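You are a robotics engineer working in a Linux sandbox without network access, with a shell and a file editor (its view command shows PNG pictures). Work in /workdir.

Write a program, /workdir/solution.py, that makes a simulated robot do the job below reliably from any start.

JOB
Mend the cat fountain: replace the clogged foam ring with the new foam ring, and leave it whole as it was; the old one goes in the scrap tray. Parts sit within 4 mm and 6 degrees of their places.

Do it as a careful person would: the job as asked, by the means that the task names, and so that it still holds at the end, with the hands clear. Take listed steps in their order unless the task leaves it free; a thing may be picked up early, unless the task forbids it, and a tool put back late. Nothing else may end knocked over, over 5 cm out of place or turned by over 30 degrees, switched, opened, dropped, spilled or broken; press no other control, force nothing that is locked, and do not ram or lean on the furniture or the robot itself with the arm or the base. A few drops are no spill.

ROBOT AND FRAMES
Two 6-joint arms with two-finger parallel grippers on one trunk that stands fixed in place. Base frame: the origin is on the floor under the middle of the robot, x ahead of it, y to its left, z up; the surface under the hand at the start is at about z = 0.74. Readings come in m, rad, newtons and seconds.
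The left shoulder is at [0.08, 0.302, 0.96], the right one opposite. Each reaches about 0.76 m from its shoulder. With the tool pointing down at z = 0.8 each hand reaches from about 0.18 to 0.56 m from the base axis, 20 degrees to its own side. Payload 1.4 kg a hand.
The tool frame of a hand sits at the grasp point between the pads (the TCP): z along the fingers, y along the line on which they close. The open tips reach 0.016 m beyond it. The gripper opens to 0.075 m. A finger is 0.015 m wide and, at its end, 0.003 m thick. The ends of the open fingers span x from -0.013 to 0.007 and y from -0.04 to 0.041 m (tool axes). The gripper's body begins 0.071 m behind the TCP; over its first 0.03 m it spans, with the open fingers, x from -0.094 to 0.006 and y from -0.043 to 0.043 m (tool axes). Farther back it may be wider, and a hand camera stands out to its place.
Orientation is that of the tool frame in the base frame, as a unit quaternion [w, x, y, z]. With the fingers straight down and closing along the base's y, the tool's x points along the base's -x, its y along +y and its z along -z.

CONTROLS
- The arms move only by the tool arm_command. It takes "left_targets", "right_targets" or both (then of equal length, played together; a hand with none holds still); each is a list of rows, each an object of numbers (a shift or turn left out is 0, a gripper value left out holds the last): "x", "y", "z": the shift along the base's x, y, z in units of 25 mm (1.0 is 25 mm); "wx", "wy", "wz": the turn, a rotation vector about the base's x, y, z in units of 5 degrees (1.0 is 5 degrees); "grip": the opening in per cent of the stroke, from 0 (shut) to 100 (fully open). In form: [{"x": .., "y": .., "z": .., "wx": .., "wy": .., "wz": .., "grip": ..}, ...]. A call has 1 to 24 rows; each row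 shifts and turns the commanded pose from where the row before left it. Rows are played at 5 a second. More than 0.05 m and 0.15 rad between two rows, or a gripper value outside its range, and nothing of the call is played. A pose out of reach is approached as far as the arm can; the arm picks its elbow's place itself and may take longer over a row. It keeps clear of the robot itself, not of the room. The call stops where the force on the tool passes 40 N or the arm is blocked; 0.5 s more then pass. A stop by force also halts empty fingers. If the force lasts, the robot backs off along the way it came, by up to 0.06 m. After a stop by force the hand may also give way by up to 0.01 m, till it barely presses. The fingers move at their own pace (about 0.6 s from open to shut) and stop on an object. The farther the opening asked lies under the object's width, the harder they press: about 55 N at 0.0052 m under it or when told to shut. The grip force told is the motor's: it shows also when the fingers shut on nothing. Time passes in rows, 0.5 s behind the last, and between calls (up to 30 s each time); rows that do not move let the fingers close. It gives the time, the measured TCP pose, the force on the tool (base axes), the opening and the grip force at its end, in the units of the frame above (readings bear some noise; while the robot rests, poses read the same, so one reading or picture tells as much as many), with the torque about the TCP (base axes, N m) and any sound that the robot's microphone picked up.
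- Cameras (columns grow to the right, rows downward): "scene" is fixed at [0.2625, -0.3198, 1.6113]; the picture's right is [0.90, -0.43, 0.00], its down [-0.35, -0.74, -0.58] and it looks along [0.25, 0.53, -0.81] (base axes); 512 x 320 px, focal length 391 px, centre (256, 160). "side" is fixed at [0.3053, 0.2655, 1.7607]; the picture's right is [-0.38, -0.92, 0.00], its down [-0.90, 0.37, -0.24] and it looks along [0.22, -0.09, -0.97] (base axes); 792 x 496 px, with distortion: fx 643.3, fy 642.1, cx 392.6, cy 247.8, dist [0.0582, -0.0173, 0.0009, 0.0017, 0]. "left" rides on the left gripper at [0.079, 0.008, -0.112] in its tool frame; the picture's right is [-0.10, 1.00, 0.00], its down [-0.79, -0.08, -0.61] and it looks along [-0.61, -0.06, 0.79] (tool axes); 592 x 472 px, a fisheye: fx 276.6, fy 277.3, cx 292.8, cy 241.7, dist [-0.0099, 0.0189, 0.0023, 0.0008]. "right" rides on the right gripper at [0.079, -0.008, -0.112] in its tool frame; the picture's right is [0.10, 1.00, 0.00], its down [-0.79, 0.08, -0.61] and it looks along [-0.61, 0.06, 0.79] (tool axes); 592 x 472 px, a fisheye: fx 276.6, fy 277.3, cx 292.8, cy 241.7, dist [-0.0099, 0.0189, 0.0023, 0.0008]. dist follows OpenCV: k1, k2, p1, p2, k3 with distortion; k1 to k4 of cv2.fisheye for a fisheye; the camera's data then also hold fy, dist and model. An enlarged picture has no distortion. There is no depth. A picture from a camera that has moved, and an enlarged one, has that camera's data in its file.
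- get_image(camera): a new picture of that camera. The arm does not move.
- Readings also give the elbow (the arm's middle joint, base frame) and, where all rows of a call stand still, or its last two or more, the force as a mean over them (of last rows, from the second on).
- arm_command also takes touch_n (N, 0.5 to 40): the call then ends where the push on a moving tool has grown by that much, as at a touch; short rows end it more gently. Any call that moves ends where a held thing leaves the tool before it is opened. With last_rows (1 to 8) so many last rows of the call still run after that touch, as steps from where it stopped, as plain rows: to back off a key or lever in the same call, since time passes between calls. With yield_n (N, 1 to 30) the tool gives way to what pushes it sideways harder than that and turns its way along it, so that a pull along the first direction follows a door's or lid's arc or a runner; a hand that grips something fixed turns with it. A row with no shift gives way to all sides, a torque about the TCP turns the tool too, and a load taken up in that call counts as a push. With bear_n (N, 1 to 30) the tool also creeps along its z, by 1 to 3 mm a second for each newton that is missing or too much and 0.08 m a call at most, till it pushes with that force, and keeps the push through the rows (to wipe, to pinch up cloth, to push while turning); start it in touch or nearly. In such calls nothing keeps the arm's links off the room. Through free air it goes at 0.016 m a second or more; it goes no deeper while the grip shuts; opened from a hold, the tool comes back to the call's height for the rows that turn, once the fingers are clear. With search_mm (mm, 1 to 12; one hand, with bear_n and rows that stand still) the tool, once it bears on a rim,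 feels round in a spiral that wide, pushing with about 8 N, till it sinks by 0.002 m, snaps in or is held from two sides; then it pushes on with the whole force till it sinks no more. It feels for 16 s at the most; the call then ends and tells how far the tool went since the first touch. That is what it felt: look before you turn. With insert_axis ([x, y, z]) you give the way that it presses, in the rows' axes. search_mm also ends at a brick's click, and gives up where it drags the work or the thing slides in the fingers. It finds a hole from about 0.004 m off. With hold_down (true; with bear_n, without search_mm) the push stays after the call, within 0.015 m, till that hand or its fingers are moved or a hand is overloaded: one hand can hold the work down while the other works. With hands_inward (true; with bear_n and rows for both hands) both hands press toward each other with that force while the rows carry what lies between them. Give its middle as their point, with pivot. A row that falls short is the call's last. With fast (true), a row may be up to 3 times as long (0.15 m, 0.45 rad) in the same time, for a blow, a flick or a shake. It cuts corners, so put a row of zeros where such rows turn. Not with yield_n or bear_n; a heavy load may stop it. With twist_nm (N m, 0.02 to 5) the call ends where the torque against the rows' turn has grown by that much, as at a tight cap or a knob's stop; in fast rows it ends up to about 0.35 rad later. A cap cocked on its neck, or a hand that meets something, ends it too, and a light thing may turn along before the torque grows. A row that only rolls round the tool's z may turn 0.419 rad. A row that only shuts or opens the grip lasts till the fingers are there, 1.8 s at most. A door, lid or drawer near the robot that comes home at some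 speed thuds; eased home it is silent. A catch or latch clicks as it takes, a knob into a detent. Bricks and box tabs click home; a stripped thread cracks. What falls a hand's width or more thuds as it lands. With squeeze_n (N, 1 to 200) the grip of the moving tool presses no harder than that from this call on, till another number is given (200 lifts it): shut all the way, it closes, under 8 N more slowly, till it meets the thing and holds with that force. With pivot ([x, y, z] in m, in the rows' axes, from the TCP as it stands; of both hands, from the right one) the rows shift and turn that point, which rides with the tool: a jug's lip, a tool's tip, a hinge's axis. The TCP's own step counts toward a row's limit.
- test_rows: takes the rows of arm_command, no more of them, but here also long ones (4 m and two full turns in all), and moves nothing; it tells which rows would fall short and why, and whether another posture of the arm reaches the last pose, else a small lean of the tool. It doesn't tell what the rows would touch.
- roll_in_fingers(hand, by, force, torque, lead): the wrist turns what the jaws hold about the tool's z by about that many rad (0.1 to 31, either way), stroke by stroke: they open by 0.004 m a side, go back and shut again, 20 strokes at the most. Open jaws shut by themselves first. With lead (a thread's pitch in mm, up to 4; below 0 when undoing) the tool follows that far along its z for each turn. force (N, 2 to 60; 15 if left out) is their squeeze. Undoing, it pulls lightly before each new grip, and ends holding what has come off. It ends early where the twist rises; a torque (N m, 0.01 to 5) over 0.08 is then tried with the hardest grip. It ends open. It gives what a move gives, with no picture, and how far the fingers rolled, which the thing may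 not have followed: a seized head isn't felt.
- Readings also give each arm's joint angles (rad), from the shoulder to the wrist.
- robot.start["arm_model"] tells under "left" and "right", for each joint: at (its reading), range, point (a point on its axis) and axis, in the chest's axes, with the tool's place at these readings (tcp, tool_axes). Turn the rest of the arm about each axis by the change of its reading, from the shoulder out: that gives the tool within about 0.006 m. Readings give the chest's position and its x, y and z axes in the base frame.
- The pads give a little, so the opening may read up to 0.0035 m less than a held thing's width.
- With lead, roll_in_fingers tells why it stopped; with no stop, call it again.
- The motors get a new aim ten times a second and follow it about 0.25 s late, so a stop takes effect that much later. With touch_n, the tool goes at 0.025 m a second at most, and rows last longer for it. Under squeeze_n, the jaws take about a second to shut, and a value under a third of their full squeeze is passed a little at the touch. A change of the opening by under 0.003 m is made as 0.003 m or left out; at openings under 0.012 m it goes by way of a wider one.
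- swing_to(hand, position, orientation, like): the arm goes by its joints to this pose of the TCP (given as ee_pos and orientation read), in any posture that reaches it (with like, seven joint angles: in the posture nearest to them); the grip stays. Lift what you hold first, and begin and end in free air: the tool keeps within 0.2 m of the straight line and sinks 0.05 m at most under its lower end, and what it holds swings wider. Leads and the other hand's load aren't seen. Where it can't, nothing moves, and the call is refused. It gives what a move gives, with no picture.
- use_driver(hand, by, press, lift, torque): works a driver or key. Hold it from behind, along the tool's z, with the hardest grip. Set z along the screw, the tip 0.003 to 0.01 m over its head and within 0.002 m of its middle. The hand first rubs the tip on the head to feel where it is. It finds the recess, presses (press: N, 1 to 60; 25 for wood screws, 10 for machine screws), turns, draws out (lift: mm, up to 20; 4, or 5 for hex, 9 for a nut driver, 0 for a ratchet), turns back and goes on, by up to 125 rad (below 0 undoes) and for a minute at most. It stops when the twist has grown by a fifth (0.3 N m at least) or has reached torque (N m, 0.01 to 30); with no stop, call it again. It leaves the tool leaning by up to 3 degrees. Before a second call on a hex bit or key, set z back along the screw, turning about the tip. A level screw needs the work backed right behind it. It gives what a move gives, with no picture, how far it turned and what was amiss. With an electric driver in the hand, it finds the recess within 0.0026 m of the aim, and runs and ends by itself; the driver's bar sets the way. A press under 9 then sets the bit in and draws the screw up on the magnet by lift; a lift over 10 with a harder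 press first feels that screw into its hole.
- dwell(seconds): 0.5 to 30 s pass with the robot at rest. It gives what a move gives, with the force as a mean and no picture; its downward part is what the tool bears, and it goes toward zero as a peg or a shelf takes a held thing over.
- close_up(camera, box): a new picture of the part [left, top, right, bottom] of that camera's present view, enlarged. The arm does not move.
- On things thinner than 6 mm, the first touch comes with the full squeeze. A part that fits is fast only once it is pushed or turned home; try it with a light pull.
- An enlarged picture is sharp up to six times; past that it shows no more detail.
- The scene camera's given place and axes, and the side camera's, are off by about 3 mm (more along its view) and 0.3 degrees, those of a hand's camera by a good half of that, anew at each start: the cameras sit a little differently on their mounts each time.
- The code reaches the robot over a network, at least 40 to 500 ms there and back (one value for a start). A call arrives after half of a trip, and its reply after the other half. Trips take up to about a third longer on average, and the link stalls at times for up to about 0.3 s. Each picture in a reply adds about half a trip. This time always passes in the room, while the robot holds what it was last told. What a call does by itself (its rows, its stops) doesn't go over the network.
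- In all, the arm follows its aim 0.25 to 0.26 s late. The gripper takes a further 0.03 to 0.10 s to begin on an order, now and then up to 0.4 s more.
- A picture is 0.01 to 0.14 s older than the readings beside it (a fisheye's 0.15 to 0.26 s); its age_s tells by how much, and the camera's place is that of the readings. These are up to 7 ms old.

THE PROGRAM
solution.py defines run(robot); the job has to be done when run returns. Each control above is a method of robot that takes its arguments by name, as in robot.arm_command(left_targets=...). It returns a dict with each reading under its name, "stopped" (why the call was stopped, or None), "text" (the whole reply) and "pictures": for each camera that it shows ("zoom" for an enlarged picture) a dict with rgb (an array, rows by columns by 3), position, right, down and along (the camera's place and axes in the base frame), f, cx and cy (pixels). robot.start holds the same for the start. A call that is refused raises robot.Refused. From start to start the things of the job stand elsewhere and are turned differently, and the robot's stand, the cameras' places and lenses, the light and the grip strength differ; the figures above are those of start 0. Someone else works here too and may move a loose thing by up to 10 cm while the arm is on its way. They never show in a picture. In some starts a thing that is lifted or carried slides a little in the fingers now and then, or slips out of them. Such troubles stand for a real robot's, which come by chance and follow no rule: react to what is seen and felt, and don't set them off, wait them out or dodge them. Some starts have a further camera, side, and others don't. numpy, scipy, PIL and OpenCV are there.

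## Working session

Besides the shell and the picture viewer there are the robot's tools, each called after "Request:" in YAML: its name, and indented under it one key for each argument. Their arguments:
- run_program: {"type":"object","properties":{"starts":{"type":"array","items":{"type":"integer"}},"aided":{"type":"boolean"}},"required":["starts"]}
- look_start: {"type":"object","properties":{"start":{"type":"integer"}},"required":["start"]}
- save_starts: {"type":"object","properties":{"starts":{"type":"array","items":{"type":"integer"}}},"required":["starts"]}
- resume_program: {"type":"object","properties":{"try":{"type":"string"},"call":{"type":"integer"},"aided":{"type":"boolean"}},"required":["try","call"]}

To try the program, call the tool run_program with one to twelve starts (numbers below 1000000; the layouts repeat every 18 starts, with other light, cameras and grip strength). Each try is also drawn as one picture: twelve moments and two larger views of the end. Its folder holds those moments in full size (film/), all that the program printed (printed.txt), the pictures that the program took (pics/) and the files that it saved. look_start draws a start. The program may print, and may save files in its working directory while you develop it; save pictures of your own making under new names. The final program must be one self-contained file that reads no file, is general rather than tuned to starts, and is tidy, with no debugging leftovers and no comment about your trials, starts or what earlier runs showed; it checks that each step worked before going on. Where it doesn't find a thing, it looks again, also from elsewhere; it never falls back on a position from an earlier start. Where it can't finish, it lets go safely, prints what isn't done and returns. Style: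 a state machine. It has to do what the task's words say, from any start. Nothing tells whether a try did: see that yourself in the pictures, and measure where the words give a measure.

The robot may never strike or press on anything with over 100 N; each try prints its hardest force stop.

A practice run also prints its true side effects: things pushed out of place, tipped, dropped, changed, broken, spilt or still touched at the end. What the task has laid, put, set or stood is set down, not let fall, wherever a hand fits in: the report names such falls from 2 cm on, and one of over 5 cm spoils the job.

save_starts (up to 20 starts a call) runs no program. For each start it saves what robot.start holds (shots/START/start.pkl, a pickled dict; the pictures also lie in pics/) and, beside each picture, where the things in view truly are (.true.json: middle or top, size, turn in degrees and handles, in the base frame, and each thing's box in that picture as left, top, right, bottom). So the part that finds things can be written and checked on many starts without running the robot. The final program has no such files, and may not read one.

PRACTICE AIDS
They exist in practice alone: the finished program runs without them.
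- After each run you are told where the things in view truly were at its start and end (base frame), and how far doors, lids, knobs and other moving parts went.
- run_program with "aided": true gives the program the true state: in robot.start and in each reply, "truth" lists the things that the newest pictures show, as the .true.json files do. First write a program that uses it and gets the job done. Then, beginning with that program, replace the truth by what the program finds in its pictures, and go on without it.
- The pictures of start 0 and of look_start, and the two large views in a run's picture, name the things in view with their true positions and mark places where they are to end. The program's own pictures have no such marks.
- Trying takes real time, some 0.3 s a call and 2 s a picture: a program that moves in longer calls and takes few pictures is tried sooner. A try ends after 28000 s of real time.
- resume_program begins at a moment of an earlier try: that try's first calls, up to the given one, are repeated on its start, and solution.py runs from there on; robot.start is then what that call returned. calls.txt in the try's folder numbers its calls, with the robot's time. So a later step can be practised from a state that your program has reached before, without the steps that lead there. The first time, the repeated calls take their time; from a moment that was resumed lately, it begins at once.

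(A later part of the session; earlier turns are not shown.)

```bash
cd /workdir; cat src/b_parts.py
```

```text
# ---------------------------------------------------------------- the things of the job

RIM_STEP = 0.0005


@dataclass(frozen=True, eq=False)
class Rim:
    """An upright edge that is no circle: points along it, RIM_STEP apart, and their outward normals."""
    points: np.ndarray
    outward: np.ndarray
    foot: float
    top: float


def petal_rim(count, distance, radius, foot, top):
    angles = np.arange(-1, 1, RIM_STEP / radius)
    ways = circle(1, 0, count)
    outward = np.vstack([np.outer(np.cos(angles), way) + np.outer(np.sin(angles), np.cross(UP, way)) for way in ways])
    return Rim(np.repeat(distance * ways, len(angles), axis=0) + radius * outward, outward, foot, top)


def box_rim(size, corner, top):
    core = np.r_[size / 2 - corner, 0]
    rays = circle(1, 0, int(2 * size.sum() / RIM_STEP))
    points = rays * norm(size) / 2
    for _ in range(20):
        outward = unit(points - points.clip(-core, core))
        edge = points.clip(-core, core) + corner * outward
        points = rays * lengths(edge)[:, None]
    return Rim(edge, outward, 0, top)


@dataclass(frozen=True, eq=False)
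class Shape:
    """A thing round an upright axis; all heights count from its foot."""
    circles: tuple = ()  # sharp edges: (radius, height)
    walls: tuple = ()  # cylinders that show an outline: (radius, foot, top)
    solids: tuple = ()  # what blocks the view: (inner radius, outer radius, foot, top)
    rim: Rim = None

    @cached_property
    def radius(self):
        return max(s[1] for s in self.solids) if self.solids else lengths(self.rim.points).max()

    @cached_property
    def height(self):
        return max(s[3] for s in self.solids) if self.solids else self.rim.top

    @property
    def middle(self):
        return self.height / 2 * UP

    def heights(self, pose):
        """The heights of its lowest and its highest point."""
        found = [pose[2, 3] + z * pose[2, 2] + side * outer * np.sin(tilt_of(pose))
                 for _, outer, foot, top in self.solids for z in (foot, top) for side in (1, -1)]
        return min(found), max(found)

    def resting(self, rotation, place):
        """The pose in which it is turned like this and rests on a place."""
        return frame(rotation, place - np.r_[(rotation @ self.middle)[:2], self.heights(frame(rotation))[0]])


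def stack(*layers):
    """One shape out of (shape, height of its foot) pairs."""
    return Shape(tuple((r, z + h) for s, h in layers for r, z in s.circles),
                 tuple((r, a + h, b + h) for s, h in layers for r, a, b in s.walls),
                 tuple((i, o, a + h, b + h) for s, h in layers for i, o, a, b in s.solids))


@dataclass(frozen=True, eq=False)
class Thing:
    name: str
    shape: Shape
    colour: str
    symmetry: float  # the turn after which it looks the same


@dataclass(frozen=True, eq=False)
class Part(Thing):
    seat: float  # the height of its foot in the whole fountain
    entry: float  # the height of its foot where it meets the tube or the pump
    play: float  # how far off centre it may be there
    hold: float  # how far over its foot it is gripped
    depth: float  # how far beyond the TCP the pads meet it
    width: float
    squeeze: float
    rests: tuple = (0,)  # the tilts at which it can lie on the bare bench
    plunge: float = 0.0  # how much deeper it is gripped where it stands upright
    soft: bool = False  # off the pump, the fingers close to its width only, so that it stays round

    @property
    def pads(self):
        """Where the pads meet it, in the tool frame."""
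        return np.array([-0.003, 0, self.depth])

    @property
    def small(self):
        """Whether all of it fits between the fingers."""
        return 2 * self.shape.radius < FULL_OPENING

    def toppled(self, pose):
        """The pose in which it comes to rest if it is let go on the bench in this one."""
        tilt = tilt_of(pose)
        fall = min(self.rests, key=lambda rest: abs(rest - tilt)) - tilt
        place = np.r_[carry(pose, self.shape.middle)[:2], self.shape.heights(pose)[0]]
        return self.shape.resting(turn(fall * unit(np.cross(UP, pose[:3, 2]))) @ pose[:3, :3], place)


EIGHTH = np.pi / 4
FULL_OPENING = 0.075
TUBE_TOP = 0.0985
BOWL = Shape(circles=((0.078, 0.0032), (0.085, 0.0603), (0.0807, 0.0618), (0.0734, 0.0094), (0.02, 0.0065),
                      (0.02, 0.0333), (0.0048, TUBE_TOP)),
             walls=((0.02, 0.0065, 0.0333), (0.006, 0.036, 0.097)),
             solids=((0, 0.077, 0.003, 0.006), (0.075, 0.078, 0.003, 0.03), (0.077, 0.081, 0.03, 0.055),
                     (0.0807, 0.085, 0.055, 0.0603), (0, 0.02, 0.006, 0.0333), (0, 0.006, 0, TUBE_TOP)))
RING_SHAPE = Shape(circles=((0.029, 0), (0.029, 0.028), (0.022, 0.028), (0.021, 0.027)), walls=((0.029, 0, 0.028),),
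                   solids=((0.0215, 0.029, 0, 0.028),))
RING_OVER = about(RING_SHAPE.middle, turn([np.pi, 0, 0]))  # after this turn a ring looks the same
FILTER_SHAPE = Shape(circles=((0.058, 0), (0.058, 0.008), (0.0538, 0.0092), (0.017, 0.0092), (0.014, 0.0092),
                              (0.014, 0.022), (0.0064, 0.022)),
                     walls=((0.014, 0.009, 0.022),), solids=((0, 0.058, 0, 0.008), (0, 0.014, 0, 0.022)))
TOP_SHAPE = Shape(circles=((0.086, 0.0006), (0.086, 0.0091), (0.0818, 0.0091), (0.0818, 0.003), (0.016, 0.0033),
                           (0.016, 0.0183), (0.0066, 0.0198)),
                  walls=((0.016, 0.0033, 0.0183),),
                  solids=((0, 0.086, 0.0006, 0.003), (0.0818, 0.086, 0.0006, 0.0091), (0, 0.016, 0, 0.0183),
                          (0, 0.0146, 0, 0.0198)))
DAISY_SHAPE = Shape(circles=((0.011, 0), (0.0075, 0), (0.0108, 0.029)), walls=((0.011, 0, 0.02),),
                    solids=((0, 0.011, 0, 0.02), (0, 0.026, 0.0215, 0.028)),
                    rim=petal_rim(8, 0.018, 0.009, 0.0203, 0.0285))

TRAY_SIZE, TRAY_FLOOR, TRAY_WALL = np.array([0.11, 0.13]), 0.004, 0.003

FOUNTAIN = Thing('fountain', BOWL, 'grey', 2 * np.pi)
TRAY = Thing('scrap tray', Shape(rim=box_rim(TRAY_SIZE - TRAY_WALL, 0.009, 0.025)), 'red', np.pi)
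OLD_RING = Part('clogged ring', RING_SHAPE, 'dark', np.pi / 18, seat=0.006, entry=0.036, play=0.004,
                hold=0.023, depth=0.01, width=0.0548, squeeze=8, rests=(0, np.pi / 2), soft=True)
NEW_RING = Part('new ring', RING_SHAPE, 'yellow', np.pi / 18, seat=0.006, entry=0.036, play=0.004,
                hold=0.023, depth=0.01, width=0.0548, squeeze=8, rests=(0, np.pi / 2), soft=True)
FILTER = Part('filter', FILTER_SHAPE, 'grey', np.pi / 3, seat=0.036, entry=TUBE_TOP, play=0.0016,
              hold=0.0202, depth=0.01, width=0.027, squeeze=40)
TOP = Part('top', TOP_SHAPE, 'grey', np.pi / 18, seat=0.062, entry=TUBE_TOP, play=0.0016,
           hold=0.0147, depth=0.01, width=0.0325, squeeze=50)
DAISY = Part('daisy', DAISY_SHAPE, 'grey', EIGHTH, seat=0.082, entry=TUBE_TOP, play=0.0016,
             hold=0.0245, depth=0.005, width=0.055, squeeze=9, rests=(0, 0.94, 2.95, np.pi), plunge=0.007)
AS_FOUND = (OLD_RING, FILTER, TOP, DAISY)
MENDED = (NEW_RING, FILTER, TOP, DAISY)

FINGERTIP = np.array([0, 0, 0.016])
HAND_BALLS = np.array(  # x, y, z in the tool frame, and radius: fingers, body, wrist and camera
    [[x, side * y, z, r] for side in (1, -1) for x, y, z, r in (
        (-1, 40, 8, 8), (-8, 44, -15, 15), (-16, 48, -42, 22), (-22, 38, -85, 34), (-66, 20, -92, 30))]
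    + [[-44, 0, -150, 42], [-44, 0, -220, 50], [38, 0, -115, 20], [79, 0, -112, 27]]) / 1000
FINGER_OUTLINE = (
    np.array([[6, 41.5, 9], [6, 43.1, 0], [6, 44.8, -10], [6, 46.4, -15], [6, 48.6, -20], [6, 52.7, -30],
              [6, 56.8, -40]]) / 1000,
    np.array([[-8, 37.5, 12], [-13.9, 37.5, 4], [-17.3, 37.5, 0], [-24.1, 37.5, -10], [-29.1, 37.5, -20],
              [-35.6, 37.5, -30]]) / 1000)
FINGER_CORNERS = np.array([[x, side * y, z] for side in (1, -1) for z in np.arange(16, -61, -6)
                           for x in (6, max(0.65 * z - 17, -45)) for y in (37.5, max(43 - 0.34 * z, 41))]) / 1000
```

```bash
cd /workdir && cat src/f_scene.py
```

```text
# ---------------------------------------------------------------- what is where

BENCH_HEIGHT = 0.74
SURE_FIT, CLEAR_FIT, FAINT_FIT = 0.52, 0.42, 0.3


@dataclass
class Hold:
    arm: Arm
    part: Part
    grip: np.ndarray  # the part's pose in the tool frame
    rough: bool  # that pose is not measured, so the part can only be set down and looked for

    @property
    def pose(self):
        return self.arm.pose @ self.grip

    @property
    def snug(self):
        """Whether the fingers stand as far apart as the part is wide."""
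        return abs(self.arm.opening - self.part.width) < 0.008

    def tool_for(self, pose):
        return pose @ inverse(self.grip)


def slack_for(reach):
    return reach * np.array([1, 1, 0.4, 2])


def hull(shape, pose):
    return carry(pose, np.vstack([circle(shape.radius, z, 12) for z in (0, shape.height)]))


class Scene:
    """What is known about the things of the job, and the ways to see them."""

    def __init__(self, arms):
        things = (FOUNTAIN, TRAY, OLD_RING, *MENDED)
        self.calibration = Calibration(arms, things, BENCH_HEIGHT)
        self.stack = list(AS_FOUND)  # the parts in the bowl, bottom first
        self.standing = []  # the things that stand on the bench
        self.lying = {}  # the poses of the parts that have toppled or lie on something
        self.missing = [FOUNTAIN, TRAY, NEW_RING]
        self.scrapped = False
        self.yaw = dict.fromkeys(things, 0.0)
        self.hold = self.map = None

    @property
    def bench(self):
        return self.calibration.bench

    def place(self, thing):
        if thing in self.stack:
            return self.calibration.place(FOUNTAIN) + thing.seat * UP
        return self.calibration.place(thing)

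    def pose(self, thing):
        return self.lying[thing] if thing in self.lying else upright(self.place(thing), self.yaw[thing])

    def shape(self, thing):
        if thing is FOUNTAIN:
            return stack((BOWL, 0), *((part.shape, part.seat) for part in self.stack))
        return thing.shape

    def cylinders(self, but=()):
        """The things on the bench, as (centre, radius, height)."""
        found = []
        for thing in self.standing:
            shape = self.shape(thing)
            if thing is FOUNTAIN:
                steps = [(TOP.shape.radius, TOP.seat + 0.01), (DAISY.shape.radius, shape.height + 0.003)]
            else:
                steps = [(outer, top) for _, outer, _, top in shape.solids] or [(shape.radius, shape.height)]
            found += [(self.place(thing), radius, height) for radius, height in steps if thing not in but]
        return found + [(carry(pose, part.shape.middle), part.shape.radius, part.shape.heights(pose)[1] - self.bench)
                        for part, pose in self.lying.items() if part not in but]

    def near(self, place, radius):
        """The standing things that come within radius of a place."""
        return [thing for thing in self.standing if norm((self.place(thing) - place)[:2]) < thing.shape.radius + radius]

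    def pinches_tube(self, arm):
        """Whether it is the riser tube that the fingers have closed on."""
        tips = carry(arm.pose, FINGERTIP) - self.place(FOUNTAIN)
        return arm.opening < 0.016 and norm(tips[:2]) < 0.04 and tips[2] < TUBE_TOP + 0.01

    def due(self, part, order=MENDED):
        """Whether a part is the next one for the fountain."""
        return (*self.stack, part) == order[:len(self.stack) + 1]

    def wanted(self, part):
        """Whether a part may go to its end now."""
        return part is OLD_RING or self.due(part)

    def remove(self, thing):
        for things in (self.stack, self.standing, self.missing):
            if thing in things:
                things.remove(thing)
        self.lying.pop(thing, None)

    def put(self, thing, things):
        self.remove(thing)
        things.append(thing)

    def end_hold(self, spread):
        """Note that the held part has left the fingers; it counts as missing until it is seen."""
        hold, self.hold = self.hold, None
        self.yaw[hold.part] = yaw_of(hold.pose)
        self.calibration.set_place(hold.part, hold.pose[:3, 3], spread)
        self.put(hold.part, self.missing)

    def view_of(self, shot, thing):
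        """A shot's view, with the other things as screens."""
        view = shot.view
        if self.hold and self.hold.part is not thing:
            view.screens.append(shape_screen(self.hold.part.shape, self.hold.pose, -0.002))
        if thing in self.stack:
            others = stack((BOWL, 0), *((part.shape, part.seat) for part in self.stack if part is not thing))
            view.screens.append(shape_screen(others, self.pose(FOUNTAIN), 3e-4))
        elif thing is not FOUNTAIN and FOUNTAIN in self.standing:
            view.screens.append(shape_screen(self.shape(FOUNTAIN), self.pose(FOUNTAIN)))
        return view

    def measure(self, shot, thing, reach, least):
        """Fit a thing on the bench in a shot and learn from it. Gives its place as seen from there, or None."""
        fit = locate(self.view_of(shot, thing), self.shape(thing), self.pose(thing), reach, slack_for(reach))
        if fit.score < least:
            return None
        for spread in (None, 0.03):
            if spread:
                self.calibration.set_place(thing, fit.pose[:3, 3], spread)
            accepted, pose = self.calibration.update(shot, thing, fit)
            if accepted:
                self.note_yaw(thing, pose)
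                return pose[:3, 3]
        return None

    def note_yaw(self, thing, pose):
        if thing.shape.rim:
            self.yaw[thing] += wrap(yaw_of(pose) - self.yaw[thing], thing.symmetry)

    def observe(self, arm, thing):
        """Look at a thing on the bench, ever more widely. Gives its place as seen from the hand."""
        for reach, least in ((0.012, CLEAR_FIT), (0.04, CLEAR_FIT), (0.04, FAINT_FIT)):
            if least == CLEAR_FIT:
                shot = arm.close_up(hull(self.shape(thing), self.pose(thing)), reach)
            place = self.measure(shot, thing, reach, least)
            if place is not None:
                return place
        raise Missing(thing)

    def sight(self, arm, part):
        """Look at a part wherever it is. Gives its pose as seen from the hand."""
        if part in self.stack:
            return upright(self.observe(arm, FOUNTAIN) + part.seat * UP, self.yaw[part])
        if part in self.standing:
            return upright(self.observe(arm, part), self.yaw[part])
        last = self.lying[part]
        shot = arm.close_up(hull(part.shape, last), 0.015)
        fit = locate(self.view_of(shot, part), part.shape, last, 0.015, np.array([0.01, 0.01, 0.006, 0.15]))
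        if fit.score < FAINT_FIT:
            raise Missing(part)
        spin = yaw_of(inverse(last) @ fit.pose)
        self.lying[part] = fit.pose @ frame(turn((wrap(spin, part.symmetry) - spin) * UP))
        return self.lying[part]

    def seated(self, arm, part):
        """Whether a part of the stack is seen to sit in its place."""
        shot = arm.close_up(hull(self.shape(FOUNTAIN), self.pose(FOUNTAIN)), 0.012)
        fountain = self.measure(shot, FOUNTAIN, 0.012, FAINT_FIT)
        if fountain is None:
            return False
        seat = upright(fountain + part.seat * UP, self.yaw[part])
        fit = locate(self.view_of(shot, part), part.shape, seat, 0.006, np.array([0.005, 0.005, 0.004, 0.05]))
        if fit.score < FAINT_FIT:
            return False
        self.note_yaw(part, fit.pose)
        return norm((fit.pose - seat)[:3, 3]) < 0.004 and tilt_of(fit.pose) < 0.08

    def in_tray(self, arm, expected):
        """Whether the clogged ring is seen on the tray's floor."""
        shot = arm.close_up(hull(TRAY.shape, self.pose(TRAY)), 0.012)
        self.measure(shot, TRAY, 0.012, FAINT_FIT)
        fit = locate(shot.view, RING_SHAPE, upright(expected[:3, 3]), 0.025, np.array([0.02, 0.02, 0.004, 0.05]))
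        return fit.score > FAINT_FIT and self.within_tray(fit.pose)

    def look_in_hand(self):
        """Measure how the held part sits in the fingers."""
        hold = self.hold
        if hold.rough:
            return
        if not hold.snug:
            raise Missing(hold.part)
        for reach, least in ((0.01, CLEAR_FIT), (0.02, FAINT_FIT)):
            shot = hold.arm.close_up(hull(hold.part.shape, hold.pose), reach + 0.002)
            closing = hold.grip[1, :3]
            dent = max(1 - (shot.opening + 0.001) / (2 * hold.part.shape.radius), 0) * hold.part.soft
            oval = frame(np.eye(3) - dent * np.outer(closing, closing))
            fit = locate(shot.view, hold.part.shape, hold.pose @ oval, reach, reach * np.array([0.5, 0.5, 0.5, 10]))
            grip = inverse(hold.arm.pose) @ fit.pose @ np.linalg.inv(oval)
            if fit.score > least and norm(carry(grip - hold.grip, hold.part.hold * UP)) < 0.015:
                hold.grip = grip
                return
        raise Missing(hold.part)

    def find(self, thing, shots, fixed):
        """Search wide pictures for a thing that stands on the bench."""
        shape = self.shape(thing)
        views = [shot.view for shot in shots] + fixed
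        height = TOP.seat if thing is FOUNTAIN else shape.height / 2
        for place, fits in sightings(views, shape, thing.colour, self.bench, height):
            if self.near(place, 0) or self.map and cell_value(self.map.gap, place) == 0:
                continue
            surest = max(fits, key=lambda number: (number >= len(shots), fits[number].score))
            self.calibration.set_place(thing, fits[surest].pose[:3, 3], 0.01 if surest >= len(shots) else 0.04)
            self.note_yaw(thing, fits[surest].pose)
            for shot in shots:
                self.measure(shot, thing, 0.04, CLEAR_FIT)
            self.put(thing, self.standing)
            return True
        return False

    def likely_places(self, part, views):
        """Where to look for a lost part, as (place, reach, depth): at new patches of its colour and on things."""
        shape, last, match = part.shape, self.place(part), 0
        for view in map(copy, views):
            view.screens = view.screens + [shape_screen(self.shape(thing), self.pose(thing), -0.006)
                                           for thing in self.standing]
            match += patch_map(view, part.colour, shape.radius, self.bench, shape.height / 2) / len(views)
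        match *= (self.map.room > 0.015) / (1 + (lengths(CELLS - last[:2]) / 0.3) ** 2)
        for centre, radius, _ in self.cylinders():
            match[disc(centre, radius)] = 0
        places = [(place, 0.03, 0.015)
                  for place in peaks_of(np.float32(match), shape.radius, self.bench, max(0.04, 0.4 * match.max()))]
        for bed in sorted(self.near(last, 0.12), key=lambda thing: norm(self.place(thing) - last)):
            found = self.place(bed) + bed.shape.middle, bed.shape.radius, bed.shape.height / 2
            places.insert(0 if bed in self.near(last, 0) else len(places), found)
        return places

    def view_for(self, arm, part, place, reach):
        """A close view of a place where a lost part may lie; a small part needs its colour to go by."""
        shot = arm.close_up(place + circle(reach + part.shape.radius, part.shape.height / 2, 12), 0.005)
        if FOUNTAIN in self.near(place, reach):
            self.measure(shot, FOUNTAIN, 0.012, CLEAR_FIT)
        view = self.view_of(shot, part)
        wood = wood_tone(arm.shoot().view, self.bench) if part.small else None
        if wood is None:
            return view
        if part is DAISY:
            return coloured_only(view, 'green or orange', wood, 0.032 * view.lens['f'] / norm(place - view.eye))
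        return coloured_only(view, part.colour, wood, 7)

    def hunt(self, view, part, place, reach, depth):
        """Credible fits of a part that may lie any way round near a place."""
        spacing = np.radians(15)
        propped = np.arange(spacing, max(*part.rests, 1.1), spacing) if self.near(place, part.shape.radius) else ()
        guesses = [part.shape.resting(rotation, place) for rotation in tilts((*part.rests, *propped), spacing)]
        return [fit for fit in hunt(view, part.shape, guesses, reach, depth)
                if fit.score > 0.22 and fit.points > 45 and self.borne(part, fit.pose)]

    def borne(self, part, pose):
        """Whether a part can lie in this pose: on the bare bench, or on or against a thing of the job."""
        middle, gap = carry(pose, part.shape.middle), part.shape.heights(pose)[0] - self.bench
        beds = self.near(middle, part.shape.radius)
        steady = beds or min(abs(tilt_of(pose) - tilt) for tilt in part.rests) < 0.22
        return (steady and -0.012 < gap < max((self.shape(bed).height for bed in beds), default=0) + 0.012
                and cell_value(self.map.room, middle) > 0)

    def found_at(self, part, pose):
        """Note where a lost part has turned up."""
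        if part.shape is RING_SHAPE and pose[:3, 2] @ [0.3, 0, 1] < 0:
            pose = pose @ RING_OVER
        place, level = pose[:3, 3], tilt_of(pose) < 0.12
        under = self.near(carry(pose, part.shape.middle), 0)
        self.calibration.set_place(part, place, 0.01)
        self.yaw[part] += wrap(yaw_of(pose) - self.yaw[part], part.symmetry) * bool(part.shape.rim)
        self.remove(part)
        off = place - self.place(FOUNTAIN) - part.seat * UP
        if level and norm(off[:2]) < 0.015 and abs(off[2]) < 0.006 and (self.due(part) or self.due(part, AS_FOUND)):
            self.stack.append(part)
        elif part is OLD_RING and self.within_tray(pose):
            self.scrapped = True
        elif level and not under and abs(place[2] - self.bench) < 0.012:
            self.standing.append(part)
        else:
            self.lying[part] = pose

    def within_tray(self, pose):
        """Whether a ring in this pose lies on the tray's floor."""
        middle = carry(inverse(self.pose(TRAY)) @ pose, RING_SHAPE.middle)
        return (np.all(abs(middle[:2]) < TRAY_SIZE / 2 - RING_SHAPE.radius + 0.003)
                and RING_SHAPE.heights(pose)[0] < self.bench + TRAY_FLOOR + 0.008)
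```

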